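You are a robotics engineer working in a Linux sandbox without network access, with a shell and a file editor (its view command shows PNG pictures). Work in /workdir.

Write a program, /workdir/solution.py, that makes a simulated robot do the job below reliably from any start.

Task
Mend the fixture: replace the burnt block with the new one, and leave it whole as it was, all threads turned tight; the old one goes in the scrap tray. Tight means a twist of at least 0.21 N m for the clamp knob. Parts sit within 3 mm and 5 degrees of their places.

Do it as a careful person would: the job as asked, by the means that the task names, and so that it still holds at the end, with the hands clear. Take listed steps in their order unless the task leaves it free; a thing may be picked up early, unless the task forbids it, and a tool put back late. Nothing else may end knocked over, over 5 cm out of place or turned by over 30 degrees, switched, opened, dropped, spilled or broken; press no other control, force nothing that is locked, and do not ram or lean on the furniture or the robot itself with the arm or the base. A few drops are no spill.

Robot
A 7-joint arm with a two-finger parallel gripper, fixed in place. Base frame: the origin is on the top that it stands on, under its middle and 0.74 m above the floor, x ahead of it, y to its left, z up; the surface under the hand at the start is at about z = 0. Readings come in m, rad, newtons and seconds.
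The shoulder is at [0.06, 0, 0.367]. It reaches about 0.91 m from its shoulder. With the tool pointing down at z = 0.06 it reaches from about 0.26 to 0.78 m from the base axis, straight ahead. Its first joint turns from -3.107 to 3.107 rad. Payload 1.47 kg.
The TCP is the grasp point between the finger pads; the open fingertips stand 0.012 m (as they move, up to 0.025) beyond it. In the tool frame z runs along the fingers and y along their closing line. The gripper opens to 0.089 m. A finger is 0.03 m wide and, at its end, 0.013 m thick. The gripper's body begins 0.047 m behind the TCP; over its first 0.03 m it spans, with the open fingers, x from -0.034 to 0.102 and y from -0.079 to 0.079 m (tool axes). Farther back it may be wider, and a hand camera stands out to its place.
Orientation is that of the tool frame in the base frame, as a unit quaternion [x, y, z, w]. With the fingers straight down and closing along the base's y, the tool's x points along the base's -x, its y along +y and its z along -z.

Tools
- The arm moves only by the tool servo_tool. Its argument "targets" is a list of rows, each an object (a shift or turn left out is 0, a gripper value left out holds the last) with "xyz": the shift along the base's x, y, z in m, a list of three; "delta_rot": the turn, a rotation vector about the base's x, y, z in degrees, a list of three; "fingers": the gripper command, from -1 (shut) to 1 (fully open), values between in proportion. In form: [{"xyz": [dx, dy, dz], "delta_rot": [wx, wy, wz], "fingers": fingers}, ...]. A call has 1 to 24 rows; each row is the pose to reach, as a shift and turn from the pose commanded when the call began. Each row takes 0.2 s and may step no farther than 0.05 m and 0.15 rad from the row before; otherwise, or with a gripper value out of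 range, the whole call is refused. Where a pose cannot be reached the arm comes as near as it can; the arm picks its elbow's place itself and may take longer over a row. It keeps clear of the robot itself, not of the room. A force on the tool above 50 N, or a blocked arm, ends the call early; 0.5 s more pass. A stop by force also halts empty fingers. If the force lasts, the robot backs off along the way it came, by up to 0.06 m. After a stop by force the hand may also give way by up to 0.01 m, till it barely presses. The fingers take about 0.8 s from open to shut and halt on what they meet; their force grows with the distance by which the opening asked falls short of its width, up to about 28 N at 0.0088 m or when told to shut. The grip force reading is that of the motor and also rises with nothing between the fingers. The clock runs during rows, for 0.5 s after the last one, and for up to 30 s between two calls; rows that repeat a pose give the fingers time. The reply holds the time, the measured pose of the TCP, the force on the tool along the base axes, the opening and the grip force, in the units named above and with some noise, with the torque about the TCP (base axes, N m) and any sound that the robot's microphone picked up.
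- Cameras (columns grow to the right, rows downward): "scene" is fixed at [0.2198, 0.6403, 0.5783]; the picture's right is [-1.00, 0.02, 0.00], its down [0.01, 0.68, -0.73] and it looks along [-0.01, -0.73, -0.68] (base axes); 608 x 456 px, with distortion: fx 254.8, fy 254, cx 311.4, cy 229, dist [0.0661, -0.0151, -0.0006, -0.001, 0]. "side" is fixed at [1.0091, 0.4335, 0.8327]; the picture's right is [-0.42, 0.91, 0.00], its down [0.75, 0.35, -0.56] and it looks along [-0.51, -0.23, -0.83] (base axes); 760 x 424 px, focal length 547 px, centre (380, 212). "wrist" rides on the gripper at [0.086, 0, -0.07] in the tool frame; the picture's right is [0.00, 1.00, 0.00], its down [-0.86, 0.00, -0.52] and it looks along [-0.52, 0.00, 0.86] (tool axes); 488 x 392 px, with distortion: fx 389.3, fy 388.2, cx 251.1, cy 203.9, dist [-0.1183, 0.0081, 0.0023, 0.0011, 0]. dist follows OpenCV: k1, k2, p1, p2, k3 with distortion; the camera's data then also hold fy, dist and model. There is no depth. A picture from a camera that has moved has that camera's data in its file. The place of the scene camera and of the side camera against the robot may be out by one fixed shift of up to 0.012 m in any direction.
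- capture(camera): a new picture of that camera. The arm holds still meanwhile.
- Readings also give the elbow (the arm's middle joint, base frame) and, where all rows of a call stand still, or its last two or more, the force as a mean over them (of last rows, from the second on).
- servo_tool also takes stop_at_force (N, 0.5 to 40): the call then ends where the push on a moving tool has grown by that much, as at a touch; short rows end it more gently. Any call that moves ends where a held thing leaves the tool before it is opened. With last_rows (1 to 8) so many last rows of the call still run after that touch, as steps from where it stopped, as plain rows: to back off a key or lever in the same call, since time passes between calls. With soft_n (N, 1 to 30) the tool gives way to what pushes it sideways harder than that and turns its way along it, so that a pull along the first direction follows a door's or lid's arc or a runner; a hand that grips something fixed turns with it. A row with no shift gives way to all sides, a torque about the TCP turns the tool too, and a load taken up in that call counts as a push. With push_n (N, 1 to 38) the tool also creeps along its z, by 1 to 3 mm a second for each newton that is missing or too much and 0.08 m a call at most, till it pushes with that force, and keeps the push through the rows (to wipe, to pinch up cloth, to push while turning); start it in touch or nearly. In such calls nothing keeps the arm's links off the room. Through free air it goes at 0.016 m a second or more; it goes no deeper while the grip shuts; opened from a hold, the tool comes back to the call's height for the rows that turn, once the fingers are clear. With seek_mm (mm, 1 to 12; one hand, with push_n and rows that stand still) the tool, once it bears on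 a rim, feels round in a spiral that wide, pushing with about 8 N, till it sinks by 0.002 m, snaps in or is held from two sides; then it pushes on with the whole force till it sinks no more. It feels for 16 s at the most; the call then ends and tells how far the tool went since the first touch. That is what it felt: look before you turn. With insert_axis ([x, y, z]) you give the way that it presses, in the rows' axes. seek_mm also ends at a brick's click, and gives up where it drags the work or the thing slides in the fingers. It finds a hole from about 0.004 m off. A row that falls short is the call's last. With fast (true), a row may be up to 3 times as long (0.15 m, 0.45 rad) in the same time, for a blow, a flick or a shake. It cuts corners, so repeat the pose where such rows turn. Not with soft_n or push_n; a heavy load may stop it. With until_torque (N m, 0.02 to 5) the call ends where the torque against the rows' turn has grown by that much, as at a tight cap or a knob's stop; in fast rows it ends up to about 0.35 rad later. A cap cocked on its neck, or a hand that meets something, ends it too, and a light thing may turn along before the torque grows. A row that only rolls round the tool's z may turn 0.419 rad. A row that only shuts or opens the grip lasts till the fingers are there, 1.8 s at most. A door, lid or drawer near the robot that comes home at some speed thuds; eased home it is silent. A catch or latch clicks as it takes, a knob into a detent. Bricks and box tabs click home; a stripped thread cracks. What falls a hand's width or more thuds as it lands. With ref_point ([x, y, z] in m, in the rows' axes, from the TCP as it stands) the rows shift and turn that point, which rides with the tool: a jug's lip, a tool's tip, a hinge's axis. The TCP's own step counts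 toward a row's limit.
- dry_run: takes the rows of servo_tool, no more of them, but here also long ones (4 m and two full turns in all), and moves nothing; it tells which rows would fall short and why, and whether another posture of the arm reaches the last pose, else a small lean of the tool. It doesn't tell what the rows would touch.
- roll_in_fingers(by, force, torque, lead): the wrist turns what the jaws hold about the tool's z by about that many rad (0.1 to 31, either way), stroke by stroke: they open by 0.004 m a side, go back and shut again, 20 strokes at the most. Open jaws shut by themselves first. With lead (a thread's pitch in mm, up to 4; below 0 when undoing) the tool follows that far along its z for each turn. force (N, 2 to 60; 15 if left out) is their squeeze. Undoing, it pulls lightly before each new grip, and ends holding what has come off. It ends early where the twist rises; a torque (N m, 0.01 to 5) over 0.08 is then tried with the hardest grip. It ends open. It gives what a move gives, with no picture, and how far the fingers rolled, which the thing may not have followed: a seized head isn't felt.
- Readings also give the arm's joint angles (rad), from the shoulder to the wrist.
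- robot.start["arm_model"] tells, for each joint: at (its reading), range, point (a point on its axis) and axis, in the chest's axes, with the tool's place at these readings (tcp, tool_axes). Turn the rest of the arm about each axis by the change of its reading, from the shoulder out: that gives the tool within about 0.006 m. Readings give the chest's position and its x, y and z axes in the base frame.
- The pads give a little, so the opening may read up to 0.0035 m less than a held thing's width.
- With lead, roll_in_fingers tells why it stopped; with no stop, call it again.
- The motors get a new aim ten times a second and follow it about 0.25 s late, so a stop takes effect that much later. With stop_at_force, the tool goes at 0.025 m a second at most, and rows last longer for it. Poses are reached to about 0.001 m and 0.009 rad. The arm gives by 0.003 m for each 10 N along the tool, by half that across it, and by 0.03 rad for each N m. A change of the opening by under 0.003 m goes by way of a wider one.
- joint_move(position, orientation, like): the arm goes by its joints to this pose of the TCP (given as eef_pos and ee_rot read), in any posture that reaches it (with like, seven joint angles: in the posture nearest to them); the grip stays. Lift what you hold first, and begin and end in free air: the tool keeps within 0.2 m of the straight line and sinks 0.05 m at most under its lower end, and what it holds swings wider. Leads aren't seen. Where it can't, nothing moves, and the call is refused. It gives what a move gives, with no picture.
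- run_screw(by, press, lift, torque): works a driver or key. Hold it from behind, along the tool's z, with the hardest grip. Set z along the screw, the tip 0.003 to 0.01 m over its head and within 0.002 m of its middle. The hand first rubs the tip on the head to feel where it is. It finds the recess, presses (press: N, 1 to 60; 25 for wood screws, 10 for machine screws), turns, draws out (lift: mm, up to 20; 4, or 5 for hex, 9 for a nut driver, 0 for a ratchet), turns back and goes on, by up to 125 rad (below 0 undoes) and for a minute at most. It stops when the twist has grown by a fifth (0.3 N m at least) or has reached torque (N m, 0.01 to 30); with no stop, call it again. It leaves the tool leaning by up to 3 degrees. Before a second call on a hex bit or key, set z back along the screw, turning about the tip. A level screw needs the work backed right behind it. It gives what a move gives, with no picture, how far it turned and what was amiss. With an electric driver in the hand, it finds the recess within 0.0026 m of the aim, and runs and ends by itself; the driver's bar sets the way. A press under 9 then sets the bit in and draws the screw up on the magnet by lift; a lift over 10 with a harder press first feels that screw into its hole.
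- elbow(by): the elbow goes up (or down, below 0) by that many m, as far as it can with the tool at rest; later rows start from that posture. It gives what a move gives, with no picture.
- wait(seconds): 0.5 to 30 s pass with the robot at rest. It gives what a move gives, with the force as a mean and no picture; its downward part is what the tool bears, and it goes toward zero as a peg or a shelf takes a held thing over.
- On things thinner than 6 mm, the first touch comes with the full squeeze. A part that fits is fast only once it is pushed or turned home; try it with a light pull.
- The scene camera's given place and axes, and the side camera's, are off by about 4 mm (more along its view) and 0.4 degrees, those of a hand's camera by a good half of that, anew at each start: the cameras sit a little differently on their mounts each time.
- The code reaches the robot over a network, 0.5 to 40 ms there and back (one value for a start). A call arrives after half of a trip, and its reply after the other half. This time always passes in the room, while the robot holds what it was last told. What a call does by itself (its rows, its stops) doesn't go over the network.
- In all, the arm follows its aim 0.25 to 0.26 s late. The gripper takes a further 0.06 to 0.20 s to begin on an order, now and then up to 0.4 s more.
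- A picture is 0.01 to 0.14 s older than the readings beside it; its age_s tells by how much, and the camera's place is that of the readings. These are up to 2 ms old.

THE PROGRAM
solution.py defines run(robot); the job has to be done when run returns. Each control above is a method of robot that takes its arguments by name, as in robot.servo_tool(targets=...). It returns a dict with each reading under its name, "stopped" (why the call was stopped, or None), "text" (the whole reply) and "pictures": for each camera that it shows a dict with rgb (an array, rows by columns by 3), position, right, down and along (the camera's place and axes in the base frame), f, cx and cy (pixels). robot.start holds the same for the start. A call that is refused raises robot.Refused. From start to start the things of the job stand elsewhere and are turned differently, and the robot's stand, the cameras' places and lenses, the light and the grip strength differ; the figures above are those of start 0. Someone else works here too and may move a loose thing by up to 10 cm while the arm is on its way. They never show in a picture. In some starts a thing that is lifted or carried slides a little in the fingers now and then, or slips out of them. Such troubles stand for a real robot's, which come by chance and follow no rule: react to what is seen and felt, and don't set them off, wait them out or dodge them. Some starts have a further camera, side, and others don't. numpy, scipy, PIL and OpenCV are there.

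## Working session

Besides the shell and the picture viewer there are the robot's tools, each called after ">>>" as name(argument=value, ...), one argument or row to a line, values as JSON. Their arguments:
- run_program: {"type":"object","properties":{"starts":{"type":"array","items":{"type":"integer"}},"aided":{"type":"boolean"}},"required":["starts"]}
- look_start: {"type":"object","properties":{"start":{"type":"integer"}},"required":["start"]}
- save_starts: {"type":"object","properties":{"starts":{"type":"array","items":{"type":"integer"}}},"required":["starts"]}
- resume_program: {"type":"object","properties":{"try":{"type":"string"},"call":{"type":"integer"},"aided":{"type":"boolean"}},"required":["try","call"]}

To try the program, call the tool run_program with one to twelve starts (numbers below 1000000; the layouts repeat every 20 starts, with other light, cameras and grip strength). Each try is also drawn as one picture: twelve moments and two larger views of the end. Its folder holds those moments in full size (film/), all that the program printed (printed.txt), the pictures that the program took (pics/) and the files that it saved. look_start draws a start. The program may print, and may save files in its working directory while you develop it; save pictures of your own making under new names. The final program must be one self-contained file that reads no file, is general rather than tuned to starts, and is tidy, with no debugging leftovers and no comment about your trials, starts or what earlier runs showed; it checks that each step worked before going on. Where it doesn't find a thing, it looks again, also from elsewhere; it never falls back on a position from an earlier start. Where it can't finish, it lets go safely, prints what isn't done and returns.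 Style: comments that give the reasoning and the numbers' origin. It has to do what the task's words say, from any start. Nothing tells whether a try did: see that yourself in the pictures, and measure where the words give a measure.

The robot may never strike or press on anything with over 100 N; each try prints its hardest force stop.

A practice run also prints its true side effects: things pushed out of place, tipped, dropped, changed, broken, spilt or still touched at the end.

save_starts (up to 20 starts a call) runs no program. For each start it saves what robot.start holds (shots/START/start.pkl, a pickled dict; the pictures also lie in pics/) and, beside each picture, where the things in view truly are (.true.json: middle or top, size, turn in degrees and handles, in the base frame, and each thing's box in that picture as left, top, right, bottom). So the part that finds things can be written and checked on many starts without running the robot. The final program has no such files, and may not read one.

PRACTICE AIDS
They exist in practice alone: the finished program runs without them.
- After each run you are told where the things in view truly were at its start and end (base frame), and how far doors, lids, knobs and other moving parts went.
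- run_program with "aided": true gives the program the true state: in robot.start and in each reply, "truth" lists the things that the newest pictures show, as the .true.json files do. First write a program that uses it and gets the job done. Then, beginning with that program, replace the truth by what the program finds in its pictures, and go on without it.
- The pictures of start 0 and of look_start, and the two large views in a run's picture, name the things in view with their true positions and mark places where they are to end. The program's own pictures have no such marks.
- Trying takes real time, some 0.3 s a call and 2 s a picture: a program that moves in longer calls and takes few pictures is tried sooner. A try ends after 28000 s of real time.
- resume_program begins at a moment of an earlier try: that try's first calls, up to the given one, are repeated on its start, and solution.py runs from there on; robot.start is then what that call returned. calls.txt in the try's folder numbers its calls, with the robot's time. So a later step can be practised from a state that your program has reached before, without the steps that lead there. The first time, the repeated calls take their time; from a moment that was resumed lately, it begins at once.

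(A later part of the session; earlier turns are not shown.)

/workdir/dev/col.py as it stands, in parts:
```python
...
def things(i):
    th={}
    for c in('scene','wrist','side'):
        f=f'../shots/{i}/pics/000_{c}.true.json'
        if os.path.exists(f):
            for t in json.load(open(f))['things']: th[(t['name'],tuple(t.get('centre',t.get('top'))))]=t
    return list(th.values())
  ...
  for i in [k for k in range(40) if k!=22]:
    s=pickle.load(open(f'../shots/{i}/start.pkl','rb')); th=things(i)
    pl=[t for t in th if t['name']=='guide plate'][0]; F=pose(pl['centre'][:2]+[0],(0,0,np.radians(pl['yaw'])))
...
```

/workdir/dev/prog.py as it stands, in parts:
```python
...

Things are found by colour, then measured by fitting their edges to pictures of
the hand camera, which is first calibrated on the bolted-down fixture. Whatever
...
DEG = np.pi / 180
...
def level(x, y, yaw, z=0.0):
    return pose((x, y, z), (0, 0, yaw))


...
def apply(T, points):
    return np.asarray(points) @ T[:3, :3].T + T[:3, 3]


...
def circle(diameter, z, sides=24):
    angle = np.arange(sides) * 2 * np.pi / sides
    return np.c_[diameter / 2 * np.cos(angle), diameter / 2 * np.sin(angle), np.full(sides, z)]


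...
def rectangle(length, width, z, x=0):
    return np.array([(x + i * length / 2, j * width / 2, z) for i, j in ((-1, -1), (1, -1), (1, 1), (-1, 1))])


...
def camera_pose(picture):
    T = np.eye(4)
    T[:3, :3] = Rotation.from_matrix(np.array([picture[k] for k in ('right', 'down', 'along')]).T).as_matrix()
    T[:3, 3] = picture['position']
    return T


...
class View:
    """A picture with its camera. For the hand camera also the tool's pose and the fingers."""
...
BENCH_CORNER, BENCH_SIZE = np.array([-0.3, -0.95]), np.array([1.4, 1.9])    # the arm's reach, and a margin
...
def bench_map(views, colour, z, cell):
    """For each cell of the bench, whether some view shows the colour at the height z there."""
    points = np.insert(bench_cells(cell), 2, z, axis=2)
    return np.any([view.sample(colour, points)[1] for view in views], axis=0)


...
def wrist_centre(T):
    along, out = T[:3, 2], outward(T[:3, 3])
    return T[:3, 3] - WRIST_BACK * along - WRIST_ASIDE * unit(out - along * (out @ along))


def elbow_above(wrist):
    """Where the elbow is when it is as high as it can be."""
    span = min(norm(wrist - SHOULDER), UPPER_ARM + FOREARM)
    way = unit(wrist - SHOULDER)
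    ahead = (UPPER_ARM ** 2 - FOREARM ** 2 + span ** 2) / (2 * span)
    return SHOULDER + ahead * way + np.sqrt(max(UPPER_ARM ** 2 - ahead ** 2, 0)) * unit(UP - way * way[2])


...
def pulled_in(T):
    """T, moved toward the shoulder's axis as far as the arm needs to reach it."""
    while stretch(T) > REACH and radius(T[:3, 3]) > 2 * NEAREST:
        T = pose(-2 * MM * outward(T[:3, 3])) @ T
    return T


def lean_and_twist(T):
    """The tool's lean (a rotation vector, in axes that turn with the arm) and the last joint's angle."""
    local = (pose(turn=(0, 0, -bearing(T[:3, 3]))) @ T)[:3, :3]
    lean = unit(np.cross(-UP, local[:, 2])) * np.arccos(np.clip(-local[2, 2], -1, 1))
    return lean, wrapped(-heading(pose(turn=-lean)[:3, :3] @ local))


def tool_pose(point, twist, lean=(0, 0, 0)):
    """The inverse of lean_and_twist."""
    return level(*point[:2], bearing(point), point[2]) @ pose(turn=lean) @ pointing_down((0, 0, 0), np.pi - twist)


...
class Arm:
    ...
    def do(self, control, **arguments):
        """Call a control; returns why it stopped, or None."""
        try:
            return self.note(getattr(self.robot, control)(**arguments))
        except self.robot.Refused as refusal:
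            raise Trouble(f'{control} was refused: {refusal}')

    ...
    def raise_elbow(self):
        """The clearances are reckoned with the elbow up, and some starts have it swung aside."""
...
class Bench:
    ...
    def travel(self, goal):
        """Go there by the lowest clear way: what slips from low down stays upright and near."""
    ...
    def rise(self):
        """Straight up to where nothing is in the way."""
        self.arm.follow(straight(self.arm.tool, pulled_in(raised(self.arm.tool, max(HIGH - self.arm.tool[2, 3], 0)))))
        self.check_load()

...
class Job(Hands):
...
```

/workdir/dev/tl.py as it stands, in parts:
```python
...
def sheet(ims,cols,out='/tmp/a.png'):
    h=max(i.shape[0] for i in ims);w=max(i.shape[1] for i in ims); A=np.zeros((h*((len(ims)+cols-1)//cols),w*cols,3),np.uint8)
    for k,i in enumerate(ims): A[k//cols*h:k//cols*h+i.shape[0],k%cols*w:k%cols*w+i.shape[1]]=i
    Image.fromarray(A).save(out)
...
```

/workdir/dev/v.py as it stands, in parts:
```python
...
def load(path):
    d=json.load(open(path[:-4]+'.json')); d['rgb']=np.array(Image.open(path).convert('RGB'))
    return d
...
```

```bash
cd /workdir; cat > dev/pp.sh <<'E'
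sed -E 's/force: \[[^]]*\] \| mean force/mf/; s/\| wrist_torque: \[[^]]*\]//' $1 | cut -c1-${2:-260}
E
bash dev/pp.sh runs/010_start18/printed.txt | head -70; head -30 runs/010_start18/calls.txt | tr '\n' ';'
```

```text
   #1 t=0.9 servo_tool {} [0.4622, -0.0271, 0.3127] j7 2.30 mf: [0.07, 0.23, -0.1]  | width: 0.0889 | grasp_force: 0.1
   #3 t=3.5 elbow {'by': 0.12349136558392015} [0.4625, -0.027, 0.369] j7 2.89 force: [0.0, -0.3, 0.2]  | width: 0.0889 | grasp_force: 0.0
 survey: frame [519.9, 250.0, -0.0] yaw -0.2 tilt 0.0  ERR [-0.1, -0.0, -0.0] dyaw -0.2 truetilt 0 corr [-1.2  0.9 -3. ] [-0.25  0.27  0.23] 
  leaflet [516.9, -12.9, 0.0] yaw 179.1 tilt 0.0 
  tray [331.9, 209.6, 0.0] yaw 13.0 tilt 0.0 
  new [481.7, 143.2, 0.0] yaw 71.0 tilt 0.0 pocket -52
done: find the fixture, the new block and the tray
      like 0.98 edges 0.98 colour 0.96
 #21 recognise knob 0.98 [520.1, 249.5, 42.5] yaw -3.1 tilt 0.0 ERR [0.1, -0.5, 0.5] dyaw -3.1 truetilt 0
   #22 t=45.7 servo_tool {} [0.5188, 0.2515, 0.1561] j7 2.12 mf: [-0.15, 0.0, 0.22]  | width: 0.052 | grasp_force: 0.1
   #26 settled [-0.4 -0.2  0.1] [ 0.1  0.3 -0. ]
   #27 t=119.4 roll_in_fingers {'by': -31, 'lead': -1.25, 'force': 25} [0.5198, 0.25, 0.0814] j7 -2.72 mf: [-0.09, 0.03, -0.02]  | width: 0.0471 | grasp_force: 0.0 | fingers rolled: -16.057 | strokes: 6
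   #28 t=120.3 servo_tool {} [0.5198, 0.25, 0.0814] j7 -2.72 mf: [0.17, -0.36, -0.15]  | width: 0.0518 | grasp_force: 0.0
the knob is still on its thread; trying again
      like 0.96 edges 0.96 colour 0.95
 #31 recognise knob 0.96 [519.7, 250.2, 45.5] yaw -8.9 tilt 0.0 ERR [-0.3, 0.2, 0.5] dyaw -27.9 truetilt 0
   #32 t=128.6 servo_tool {} [0.5203, 0.2514, 0.1616] j7 -0.89 mf: [-0.49, 0.19, -0.12]  | width: 0.0518 | grasp_force: 0.1
   #39 settled [ 0.1 -0.4 -0.5] [-0.  -0.   0.1]
   #40 t=204.1 roll_in_fingers {'by': -31, 'lead': -1.25, 'force': 25} [0.5202, 0.2499, 0.0836] j7 -2.72 mf: [0.13, -0.08, -0.01]  | width: 0.0474 | grasp_force: 0.1 | fingers rolled: -16.057 | strokes: 6
   #41 t=205.0 servo_tool {} [0.5202, 0.2499, 0.0835] j7 -2.72 mf: [0.02, 0.04, -0.03]  | width: 0.0521 | grasp_force: 0.1
the knob is still on its thread; trying again
      like 0.95 edges 0.95 colour 0.96
 #44 recognise knob 0.95 [519.8, 250.2, 48.8] yaw 0.5 tilt 0.0 ERR [-0.2, 0.2, 0.8] dyaw -38.5 truetilt 0
   #45 t=213.5 servo_tool {} [0.5204, 0.2501, 0.1633] j7 -0.91 mf: [-0.01, -0.15, 0.08]  | width: 0.0521 | grasp_force: 0.0
   #54 settled [ 1.1 -0.1  0.2] [-0.3 -0.3 -0.3]
   #55 t=247.5 roll_in_fingers {'by': -31, 'lead': -1.25, 'force': 25} [0.5218, 0.25, 0.0898] j7 -2.73 force: [0.0, -0.4, -0.4]  | width: 0.0313 | grasp_force: 27.5 | fingers rolled: -6.632 | strokes: 3 | stopped: it has come off its thread and is still held
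   #56 t=248.2 servo_tool {} [0.5218, 0.25, 0.0898] j7 -2.73 mf: [-0.14, 0.06, -0.43]  | width: 0.0313 | grasp_force: 27.5
      like 0.82 edges 0.82 colour 0.97
 #59 grip knob True [ 0.9 -0.5 38. ] pitch 0.4 ERR [-1.2, -0.3, 0.4] dyaw -11.4 truetilt 0
   #61 t=256.2 servo_tool {'stop_at_force': 4} [0.3616, 0.3699, 0.0381] j7 -1.22 force: [-1.0, -0.3, 0.9]  | width: 0.0313 | grasp_force: 28.2 | stopped in row 5: the force on the tool changed by as much as was asked; the commanded pose now lies on the row's l
 #61 let_go knob [360.4, 369.7, 0.1] yaw -11.8 tilt 0.3
   #62 t=257.6 servo_tool {} [0.3621, 0.3691, 0.0383] j7 -1.22 mf: [-0.06, 0.09, 0.23]  | width: 0.0511 | grasp_force: 0.0
      like 1.00 edges 1.00 colour 0.95
 #65 recognise knob 1.00 [362.0, 369.4, 0.0] yaw -12.5 tilt 0.0 ERR [-0.0, 0.4, 0.0] dyaw -12.5 truetilt 0
done: take the knob off
      like 1.00 edges 1.00 colour 0.86
 #67 recognise guide plate 1.00 [519.8, 249.5, 29.5] yaw -0.1 tilt 0.0 ERR [-0.2, -0.5, -0.5] dyaw -0.1 truetilt 0
   #68 t=270.2 servo_tool {} [0.5182, 0.2479, 0.1556] j7 0.16 mf: [-0.12, 0.12, -0.17]  | width: 0.0739 | grasp_force: 0.0
      like 0.89 edges 0.89 colour 0.79
 #71 close_on guide plate [519.8, 249.8, 29.6] yaw -0.1 tilt 0.0 ERR [-0.2, -0.2, -0.4] dyaw -0.1 truetilt 0 lean [-0. -0.  0.] twist -2.64 w 0.054
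   #74 settled [ 0.2 -0.2  0.1] [-0.1 -0.1 -0.1]
   #75 t=281.6 servo_tool {} [0.5201, 0.2496, 0.0544] j7 -1.87 mf: [-0.01, 0.14, 0.24]  | width: 0.0542 | grasp_force: 27.9
      like 0.93 edges 0.93 colour 0.80
 #78 grip guide plate True [ 0.3 -0.5 25.4] pitch 0.1 ERR [-0.6, -0.2, -1.4] dyaw -0.3 truetilt 0
   #80 t=292.4 servo_tool {'stop_at_force': 4} [0.2614, 0.3694, 0.0244] j7 -1.13 force: [0.0, -0.5, 1.4]  | width: 0.0542 | grasp_force: 27.9 | stopped in row 6: the force on the tool changed by as much as was asked; the commanded pose now lies on the row's li
 #80 let_go guide plate [261.0, 369.0, -1.0] yaw -0.2 tilt 0.1
   #81 t=293.5 servo_tool {} [0.2614, 0.3694, 0.0244] j7 -1.13 mf: [0.11, -0.33, 0.26]  | width: 0.0737 | grasp_force: 0.1
      like 0.99 edges 0.99 colour 0.86
 #84 recognise guide plate 0.99 [261.7, 369.5, -0.0] yaw -0.2 tilt 0.0 ERR [0.7, -0.5, -0.0] dyaw -0.2 truetilt 0
done: take the plate off
      like 0.70 edges 0.70 colour 0.95
 #87 recognise burnt block 0.97 [467.9, 249.1, 29.7] yaw -1.3 tilt 175.7 ERR [-0.6, -0.3, -6.2] dyaw -1.3 truetilt 0
   #88 t=308.2 servo_tool {} [0.4685, 0.2492, 0.1252] j7 0.38 mf: [-0.15, -0.23, 0.11]  | width: 0.0498 | grasp_force: 0.1
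      like 0.91 edges 0.91 colour 0.97
 #90 close_on burnt block [467.8, 249.7, 30.1] yaw -0.3 tilt 178.5 ERR [-0.5, -0.2, -5.9] dyaw -0.3 truetilt 0 lean [-31. -47.   0.] twist 0.59 w 0.030
   #94 settled [0.1 0.1 0.2] [0.  0.5 0.2]
   #95 t=318.1 servo_tool {} [0.4412, 0.2499, 0.0447] j7 2.45 mf: [0.24, 0.05, 0.18]  | width: 0.0397 | grasp_force: 26.8
   #96 t=319.0 servo_tool {} [0.4412, 0.2499, 0.0446] j7 2.45 mf: [-0.16, -0.23, 0.04]  | width: 0.0503 | grasp_force: 0.0
the fingers did not get hold of the burnt block; trying again
      like 0.90 edges 0.90 colour 0.96
 #99 recognise burnt block 0.90 [468.3, 250.0, 32.0] yaw 1.8 tilt 171.6 ERR [-0.5, -1.3, -3.9] dyaw 1.8 truetilt 0
   #100 t=326.3 servo_tool {} [0.466, 0.2511, 0.1192] j7 2.40 mf: [-0.15, 0.1, 0.18]  | width: 0.0503 | grasp_force: 0.1
      like 0.61 edges 0.61 colour 0.95
 #103 close_on burnt block [467.8, 250.5, 32.1] yaw -0.6 tilt 168.6 ERR [-0.2, -1.5, -3.7] dyaw -0.6 truetilt 0 lean [-30. -28.   0.] twist -2.62 w 0.030
   #105 settled [ 0.2 -0.2  0.8] [-0.  -0.3 -0.2]
   #106 t=344.4 servo_tool {} [0.4469, 0.2581, 0.0488] j7 -1.02 mf: [0.61, 7.62, -0.01]  | width: 0.0353 | grasp_force: 28.3
   #107 t=346.0 servo_tool {} [0.4468, 0.2581, 0.049] j7 -1.02 mf: [0.22, -0.35, 1.36]  | width: 0.0501 | grasp_force: 0.0
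the fingers did not get hold of the burnt block; trying again
      like 0.68 edges 0.68 colour 0.89
 #111 recognise burnt block 0.81 [469.0, 257.2, 40.0] yaw -0.5 tilt 177.0 ERR [0.8, 6.7, 4.0] dyaw -0.5 truetilt 0
1 0.9 s servo_tool;2 1.9 s servo_tool;3 3.5 s elbow;4 9.2 s servo_tool;5 9.2 s capture;6 13.3 s servo_tool;7 13.3 s capture;8 17.4 s servo_tool;9 17.4 s capture;10 21.5 s servo_tool;11 21.5 s capture;12 27.4 s servo_tool;13 27.5 s capture;14 31.6 s servo_tool;15 31.6 s capture;16 35.7 s servo_tool;17 35.8 s capture;18 39.8 s servo_tool;19 39.9 s capture;20 44.2 s servo_tool;21 44.2 s capture;22 45.7 s servo_tool;23 49.9 s servo_tool;24 51.8 s servo_tool;25 52.5 s servo_tool;26 53.3 s servo_tool;27 119.4 s roll_in_fingers;28 120.3 s servo_tool;29 122.5 s servo_tool;30 127.6 s servo_tool;
```

View /workdir/runs/010_start18/film.png

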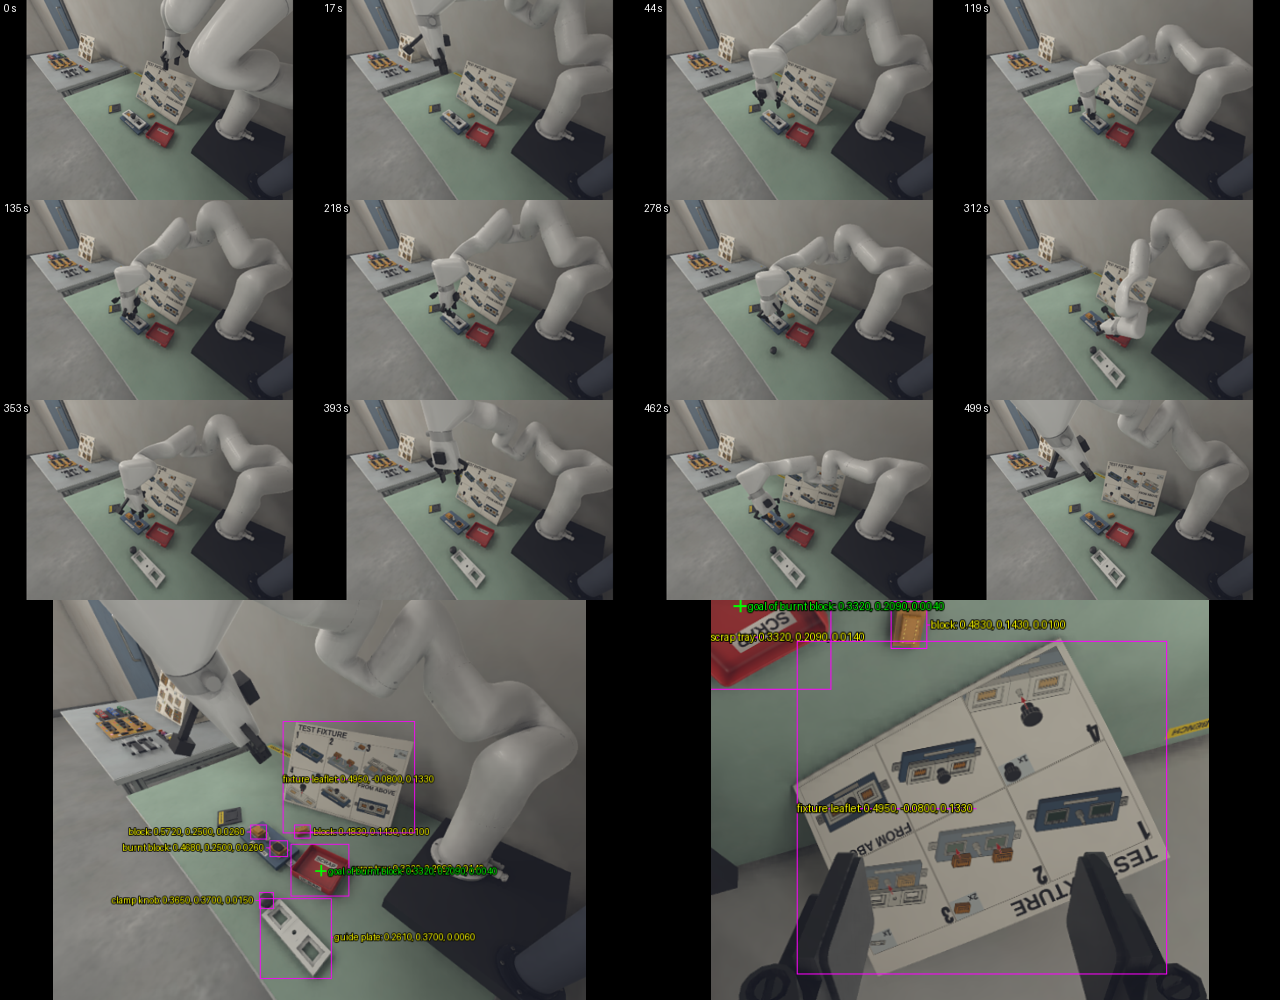

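```bash
cd /workdir/dev; cat > t3.py <<'E'
from tl import *
from col import things
ims=[]
for i in range(20):
    s=pickle.load(open(f'../shots/{i}/start.pkl','rb')); th=things(i)
    V=[View(p) if c!='wrist' else View(p,mount,np.eye(4),s['width']) for c,p in s['pictures'].items()]
    m=bench_map(V[:1],'mat',0,.005); m2=bench_map(V,'mat',0,.005)
    im=np.zeros(m.shape+(3,),np.uint8)+40; im[m2]=(0,100,0); im[m]=(0,170,0)
    px=lambda p:tuple(int(a) for a in ((np.array(p[:2])-BENCH_CORNER)/.005)[::-1])
    for t in th:
        if 'centre' in t:
            R=apply(level(*t['centre'][:2],t['yaw']*DEG),rectangle(*t['size'][:2],0)); cv2.polylines(im,[np.array([px(p) for p in R])],True,(255,255,255))
    cv2.circle(im,px((.06,0)),10,(255,0,0),-1); cv2.circle(im,px(s['eef_pos']),4,(255,255,0),-1); cv2.circle(im,px(s['pictures']['scene']['position']),4,(0,255,255),-1)
    im=np.ascontiguousarray(im[::-1,::-1]); cv2.putText(im,str(i),(5,20),0,.7,(255,255,0)); im[0]=255; im[:,0]=255; ims.append(im)
sheet(ims,5)
E
python3 t3.py; cd ..; grep -n "hardest press" runs/010_start18/printed.txt | head -1 | cut -c1-100;  bash dev/pp.sh runs/010_start18/printed.txt | sed -n 70,125p | cut -c1-200; cat > /tmp/exp.py <<'E'

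def run(robot):
    job = Job(robot); arm = job.arm
    def log(s):
        e=np.array(arm.reply['elbow']); w=elbow_above(wrist_centre(arm.tool)); 
        print(f"{s:22s} twist {lean_and_twist(arm.tool)[1]:5.2f} joints {arm.reply['joint angles']} elbow off {np.round(e-w,3)} t {arm.reply['clock']}")
    log('start'); job.rise(); arm.raise_elbow(); log('risen')
    p=np.array([.5,.25,.33])
    job.travel(tool_pose(p,0)); log('travel'); arm.do('elbow',by=.1); log('elbow')
    for step in (.12,.4):
        for goal in (1.5,2.5,1.5,0,-1.5,-2.5,0):
            d=goal-lean_and_twist(arm.tool)[1]; n=int(abs(d)/step)+1
            arm.do('servo_tool',targets=[{'delta_rot':[0,0,-d/DEG*(k+1)/n]} for k in range(n)]); log(f'roll {step} {goal}')
        arm.do('elbow',by=.1); log('elbow')
    for q,tw in(((.3,.35,.33),0),((.7,.1,.33),0),((.5,.25,.33),2.3),((.5,.25,.33),2.3),((.3,.35,.33),2.3),((.5,.25,.33),-2.3),((.5,.25,.33),0)):
        job.travel(pulled_in(tool_pose(np.array(q),tw))); log(f'travel {q} {tw}')
    arm.do('elbow',by=.1); log('elbow')
    for lean in((0,-.6,0),(0,.6,0),(0,0,0),(.6,0,0),(0,0,0),(-.6,0,0),(0,0,0)):
        job.travel(pulled_in(tool_pose(p,0,lean))); log(f'lean {lean}')
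    arm.do('elbow',by=.1); log('elbow')
    arm.do('roll_in_fingers',by=-6); log('roll_in'); arm.do('elbow',by=.1); log('elbow')
E
cat dev/prog.py /tmp/exp.py > solution.py
```

```text
90:   #128 t=389.4 servo_tool {} [0.4567, 0.2473, 0.1315] j7 2.21 force: [-1.1, -0.3, 0.1] | wrist_t
 #111 recognise burnt block 0.81 [469.0, 257.2, 40.0] yaw -0.5 tilt 177.0 ERR [0.8, 6.7, 4.0] dyaw -0.5 truetilt 0
   #112 t=356.6 servo_tool {} [0.4681, 0.247, 0.1216] j7 -0.29 mf: [-0.15, -0.22, -0.07]  | width: 0.0636 | grasp_force: 0.1
   #113 t=358.8 servo_tool {} [0.4703, 0.284, 0.114] j7 -0.12 force: [0.2, 0.1, 0.1]  | width: 0.0636 | grasp_force: 0.0 | out of reach, approached as far as the arm can: row 8 (row 8: joint 1 at its 
the hand did not get to [0.47  0.285 0.07 ]: it fell short; trying again
      like 0.77 edges 0.77 colour 0.96
 #115 recognise burnt block 0.94 [467.3, 250.0, 31.5] yaw 2.5 tilt 172.4 ERR [0.3, -0.8, -4.4] dyaw 2.5 truetilt 0
   #116 t=364.6 servo_tool {} [0.469, 0.2555, 0.129] j7 0.72 mf: [0.27, -0.03, 0.25]  | width: 0.0636 | grasp_force: 0.0
   #117 t=367.8 servo_tool {} [0.4684, 0.246, 0.1279] j7 1.35 force: [-0.6, 0.4, -0.3]  | width: 0.0636 | grasp_force: 0.1 | the upper arm leant on something, up to 25 N | stopped in row 9: the arm wa
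the hand did not get to [0.465 0.222 0.063]: stopped in row 9: the arm was blocked (upper arm on something outside); the commanded pose is now the measured one; trying again
      like 0.74 edges 0.74 colour 0.96
 #119 recognise burnt block 0.98 [468.1, 251.1, 29.8] yaw 1.3 tilt 175.3 ERR [-0.5, 0.5, -6.1] dyaw 1.3 truetilt 0
   #120 t=372.6 servo_tool {} [0.468, 0.2497, 0.1215] j7 2.20 mf: [-0.26, -0.1, 0.21]  | width: 0.0636 | grasp_force: 0.1
   #121 t=375.3 servo_tool {} [0.4684, 0.2741, 0.1219] j7 2.74 force: [-0.7, -0.6, 0.5]  | width: 0.0636 | grasp_force: 0.0 | out of reach, approached as far as the arm can: row 10 (row 10: joint 1 at
the hand did not get to [0.469 0.289 0.053]: it fell short; trying again
      like 0.84 edges 0.84 colour 0.96
 #123 recognise burnt block 0.84 [469.2, 249.8, 33.3] yaw 2.3 tilt 169.8 ERR [0.3, -1.7, -2.6] dyaw 2.3 truetilt 0
   #124 t=379.6 servo_tool {} [0.4687, 0.2518, 0.1203] j7 2.41 mf: [0.0, -0.17, -0.07]  | width: 0.0497 | grasp_force: 0.1
      like 0.33 edges 0.33 colour 0.91
the burnt block is no longer as it was; trying again
   #127 t=385.4 servo_tool {} [0.425, 0.2534, 0.0651] j7 2.14 mf: [0.16, 0.04, -0.16]  | width: 0.0596 | grasp_force: 0.0
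   #128 t=389.4 servo_tool {} [0.4567, 0.2473, 0.1315] j7 2.21 force: [-1.1, -0.3, 0.1]  | width: 0.0596 | grasp_force: 0.0 | the forearm leant on something, up to 60 N | hardest press of base, trunk 
   #131 t=397.4 servo_tool {} [0.4722, 0.2555, 0.1298] j7 2.41 force: [0.6, -0.5, 0.1]  | width: 0.0596 | grasp_force: 0.1 | the forearm leant on something, up to 55 N | hardest press of base, trunk o
   #133 t=402.9 servo_tool {} [0.4599, 0.147, 0.3739] j7 3.06 force: [-0.3, 0.8, -0.6]  | width: 0.0596 | grasp_force: 0.0 | the forearm leant on something, up to 40 N | hardest press of base, trunk o
the hand did not get to [0.459 0.13  0.37 ]: stopped in row 14: the arm was blocked; the commanded pose is now the measured one; trying again
      like 0.91 edges 0.91 colour 0.99
 #135 recognise burnt block 0.91 [468.0, 249.4, 31.8] yaw 1.4 tilt 169.5 ERR [1.0, -2.1, -4.1] dyaw 1.4 truetilt 0
   #136 t=408.6 servo_tool {} [0.4685, 0.2502, 0.1233] j7 2.91 mf: [0.14, 0.22, -0.29]  | width: 0.0638 | grasp_force: 0.0 | hardest press of base, trunk or arm so far: 57 N
   #137 t=410.7 servo_tool {} [0.4677, 0.2417, 0.124] j7 2.83 force: [0.4, 0.1, -0.2]  | width: 0.0638 | grasp_force: 0.0 | the forearm leant on something, up to 50 N | hardest press of base, trunk or
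the hand did not get to [0.465 0.226 0.066]: stopped in row 5: the arm was blocked (forearm on something outside); the commanded pose is now the measured one; trying again
      like 0.92 edges 0.92 colour 0.99
 #139 recognise burnt block 0.92 [468.2, 249.1, 31.7] yaw 1.3 tilt 169.9 ERR [1.1, -2.4, -4.2] dyaw 1.3 truetilt 0
   #140 t=413.5 servo_tool {} [0.4691, 0.2477, 0.1222] j7 2.88 mf: [-0.07, -0.03, 0.29]  | width: 0.0638 | grasp_force: 0.2 | hardest press of base, trunk or arm so far: 57 N
   #141 t=416.0 servo_tool {} [0.469, 0.2465, 0.1272] j7 2.78 force: [-0.1, 0.2, 0.4]  | width: 0.0638 | grasp_force: 0.1 | the forearm leant on something, up to 285 N | hardest press of base, trunk o
the hand did not get to [0.466 0.224 0.065]: stopped in row 5: the arm was blocked (forearm on something outside); the commanded pose is now the measured one; trying again
      like 0.91 edges 0.91 colour 0.99
 #143 recognise burnt block 0.91 [468.0, 249.3, 31.9] yaw 1.3 tilt 170.2 ERR [0.9, -2.1, -3.9] dyaw 1.3 truetilt 0
   #144 t=418.8 servo_tool {} [0.4699, 0.2483, 0.1216] j7 2.85 mf: [-0.42, -0.03, 0.04]  | width: 0.0638 | grasp_force: 0.0 | hardest press of base, trunk or arm so far: 282 N
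      like 0.81 edges 0.81 colour 0.97
 #146 close_on burnt block [468.4, 250.1, 30.0] yaw 0.1 tilt 179.2 ERR [0.3, 0.1, -6.0] dyaw 0.1 truetilt 0 lean [15. -8.  0.] twist 2.11 w 0.044
   #150 settled [0.  0.3 0.4] [ 0.4 -0.2 -0.3]
   #151 t=425.6 servo_tool {} [0.4684, 0.2451, 0.0455] j7 2.81 mf: [-0.83, -0.24, 0.49]  | width: 0.0539 | grasp_force: 27.6 | hardest press of base, trunk or arm so far: 282 N
   #152 t=427.2 servo_tool {} [0.4678, 0.245, 0.0452] j7 2.81 mf: [-1.19, -0.18, 0.29]  | width: 0.064 | grasp_force: 0.0 | hardest press of base, trunk or arm so far: 282 N
the fingers did not get hold of the burnt block; trying again
      like 0.89 edges 0.89 colour 0.99
 #155 recognise burnt block 0.89 [468.2, 249.2, 31.5] yaw 1.2 tilt 171.3 ERR [1.1, -2.0, -4.4] dyaw 1.2 truetilt 0
   #156 t=431.9 servo_tool {} [0.4689, 0.2492, 0.1195] j7 2.84 mf: [0.08, 0.24, -0.02]  | width: 0.0505 | grasp_force: 0.1 | hardest press of base, trunk or arm so far: 282 N
      like 0.49 edges 0.49 colour 0.98
the burnt block is no longer as it was; trying again
      like 0.72 edges 0.72 colour 0.95
 #160 recognise burnt block 0.92 [469.7, 250.2, 33.3] yaw -1.2 tilt 177.2 ERR [2.1, 0.5, -2.7] dyaw -1.2 truetilt 0
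   #161 t=441.1 servo_tool {} [0.4684, 0.2479, 0.1222] j7 1.84 mf: [-0.12, -0.09, -0.04]  | width: 0.0643 | grasp_force: 0.1 | hardest press of base, trunk or arm so far: 282 N
      like 0.63 edges 0.63 colour 0.96
 #163 close_on burnt block [468.6, 251.7, 31.3] yaw 3.3 tilt 169.1 ERR [0.9, -0.2, -4.5] dyaw 3.3 truetilt 0 lean [-41.  24.   0.] twist -1.03 w 0.044
   #164 t=447.3 servo_tool {'stop_at_force': 4} [0.4689, 0.2759, 0.0599] j7 -0.08 force: [0.6, 0.2, 0.6]  | width: 0.0643 | grasp_force: 0.0 | out of reach, approached as far as the arm can: row 2 (ro
   #165 t=448.0 servo_tool {'stop_at_force': 6} [0.4689, 0.2759, 0.06] j7 -0.08 force: [-0.8, 0.0, -0.6]  | width: 0.0643 | grasp_force: 0.1 | out of reach, approached as far as the arm can: row 1 (ro
   #166 t=448.7 servo_tool {'stop_at_force': 6} [0.4689, 0.2759, 0.06] j7 -0.08 force: [0.0, -0.5, -0.8]  | width: 0.0643 | grasp_force: 0.0 | out of reach, approached as far as the arm can: row 1 (ro
```

View /tmp/a.png

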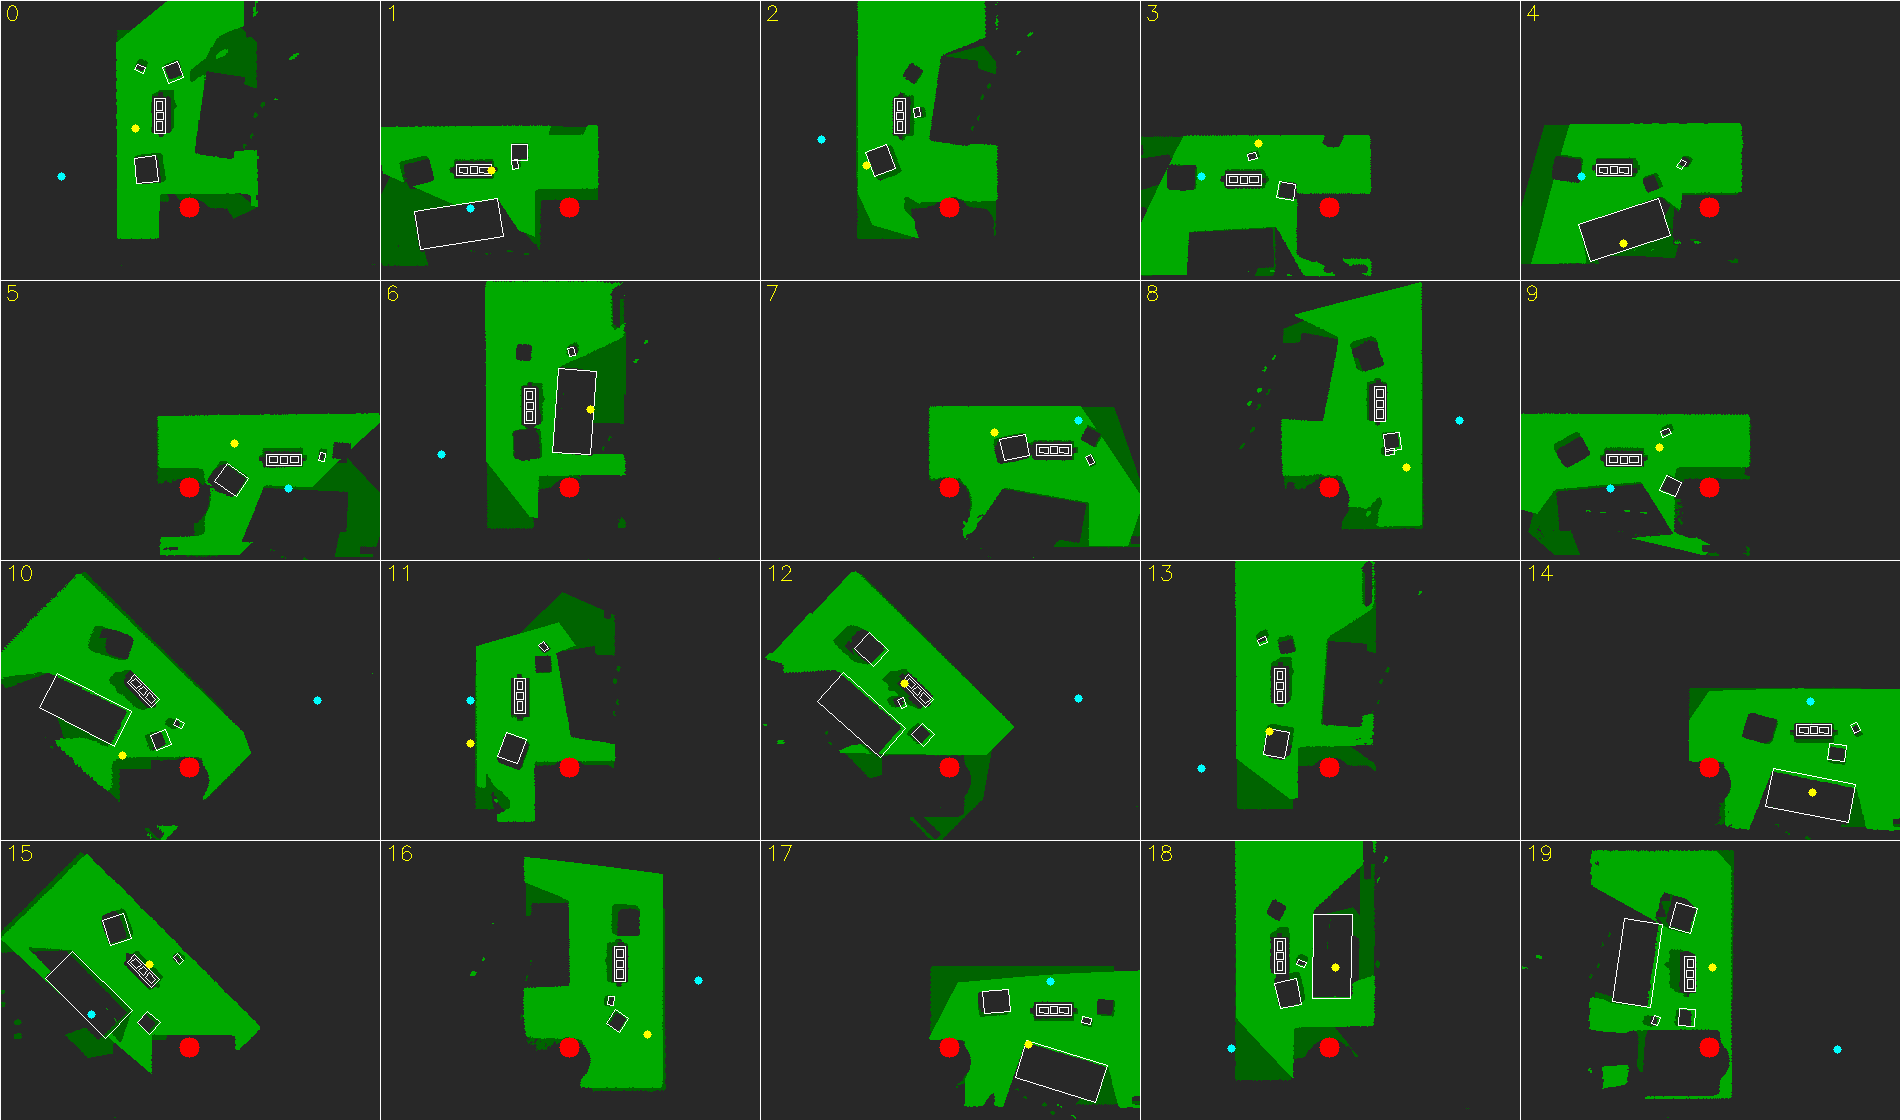

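>>> run_program(
  starts=[0],
  aided=true,
)

```text
start 0: the program ran to its end; ended at 101 s after 43 calls; force stops 0; side effects: none; picture: runs/011_start0/film.png
truly, at the start (base frame, m): block middle [0.572, 0.15, 0.026], turned -180.0 degrees; block middle [0.756, 0.249, 0.01], turned -113.0 degrees; guide plate middle [0.52, 0.15, 0.036], turned -180.0 degrees; clamp knob middle [0.52, 0.15, 0.057], turned -180.0 degrees; burnt block middle [0.468, 0.15, 0.026], turned -180.0 degrees; scrap top [0.251, 0.218, 0.004], turned -174.0 degrees; scrap tray middle [0.251, 0.218, 0.014], turned -174.0 degrees; exchange stand middle [0.738, 0.086, 0.005], turned -160.0 degrees
truly, at the end (base frame, m): block middle [0.572, 0.15, 0.026], turned -180.0 degrees; block middle [0.756, 0.249, 0.01], turned -113.0 degrees; guide plate middle [0.52, 0.15, 0.036], turned -180.0 degrees; clamp knob middle [0.52, 0.15, 0.057], turned -180.0 degrees; burnt block middle [0.468, 0.15, 0.026], turned -180.0 degrees; scrap top [0.251, 0.218, 0.004], turned -174.0 degrees; scrap tray middle [0.251, 0.218, 0.014], turned -174.0 degrees; exchange stand middle [0.738, 0.086, 0.005], turned -160.0 degrees
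95, -0.026, 1.127, 0.024] elbow off [ 0.014  0.    -0.   ] t 40.9
travel (0.3, 0.35, 0.33) 0 twist -0.00 joints [0.511, -0.168, 0.436, 2.192, 0.073, 1.103, -0.061] elbow off [-0.011  0.017 -0.003] t 44.2
travel (0.7, 0.1, 0.33) 0 twist  0.00 joints [0.108, 0.656, 0.079, 1.115, -0.049, 1.374, 0.024] elbow off [ 0.01  -0.004 -0.007] t 50.5
travel (0.5, 0.25, 0.33) 2.3 twist  2.30 joints [0.559, 0.127, -0.045, 1.88, 0.005, 1.136, 2.292] elbow off [ 0.009  0.004 -0.003] t 57.0
travel (0.5, 0.25, 0.33) 2.3 twist  2.30 joints [0.559, 0.119, -0.044, 1.888, 0.003, 1.136, 2.295] elbow off [ 0.007  0.003 -0.004] t 58.0
travel (0.3, 0.35, 0.33) 2.3 twist  2.31 joints [0.766, -0.162, 0.19, 2.199, 0.038, 1.098, 2.274] elbow off [-0.002  0.01   0.001] t 61.3
travel (0.5, 0.25, 0.33) -2.3 twist -2.30 joints [0.658, 0.126, -0.145, 1.885, 0.023, 1.134, -2.313] elbow off [ 0.004  0.008 -0.001] t 72.7
travel (0.5, 0.25, 0.33) 0 twist -0.00 joints [0.721, 0.12, -0.216, 1.892, 0.028, 1.131, -0.023] elbow off [ 0.004  0.009 -0.002] t 78.8
elbow                  twist -0.00 joints [0.721, 0.12, -0.216, 1.892, 0.028, 1.131, -0.023] elbow off [ 0.004  0.009 -0.002] t 79.6
lean (0, -0.6, 0)      twist -0.00 joints [0.693, -0.185, -0.185, 2.491, -0.11, 0.237, 0.082] elbow off [ 0.016 -0.005 -0.   ] t 81.9
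lean (0, 0.6, 0)       twist -0.00 joints [0.653, 0.726, -0.241, 1.012, 0.113, 2.016, -0.08] elbow off [-0.001  0.021 -0.012] t 85.1
lean (0, 0, 0)         twist  0.00 joints [0.761, 0.124, -0.257, 1.887, 0.035, 1.14, -0.024] elbow off [ 0.004  0.011 -0.005] t 87.4
lean (0.6, 0, 0)       twist -0.00 joints [0.527, 0.216, -0.284, 1.84, 0.658, 1.333, -0.513] elbow off [-0.003  0.023 -0.002] t 89.7
lean (0, 0, 0)         twist  0.01 joints [0.744, 0.124, -0.239, 1.888, 0.037, 1.131, -0.017] elbow off [0.005 0.011 0.   ] t 92.1
lean (-0.6, 0, 0)      twist -0.01 joints [0.935, 0.211, -0.19, 1.845, -0.567, 1.29, 0.443] elbow off [ 0.001  0.002 -0.001] t 94.4
lean (0, 0, 0)         twist -0.00 joints [0.721, 0.124, -0.215, 1.888, 0.026, 1.134, -0.021] elbow off [ 0.003  0.009 -0.002] t 96.7
elbow                  twist -0.00 joints [0.721, 0.124, -0.215, 1.888, 0.026, 1.134, -0.021] elbow off [ 0.006  0.012 -0.003] t 97.6
roll_in                twist -0.00 joints [0.721, 0.124, -0.215, 1.888, 0.026, 1.134, -0.021] elbow off [ 0.006  0.012 -0.003] t 100.2
elbow                  twist -0.00 joints [0.721, 0.124, -0.215, 1.888, 0.026, 1.134, -0.021] elbow off [ 0.006  0.012 -0.003] t 101.0
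```

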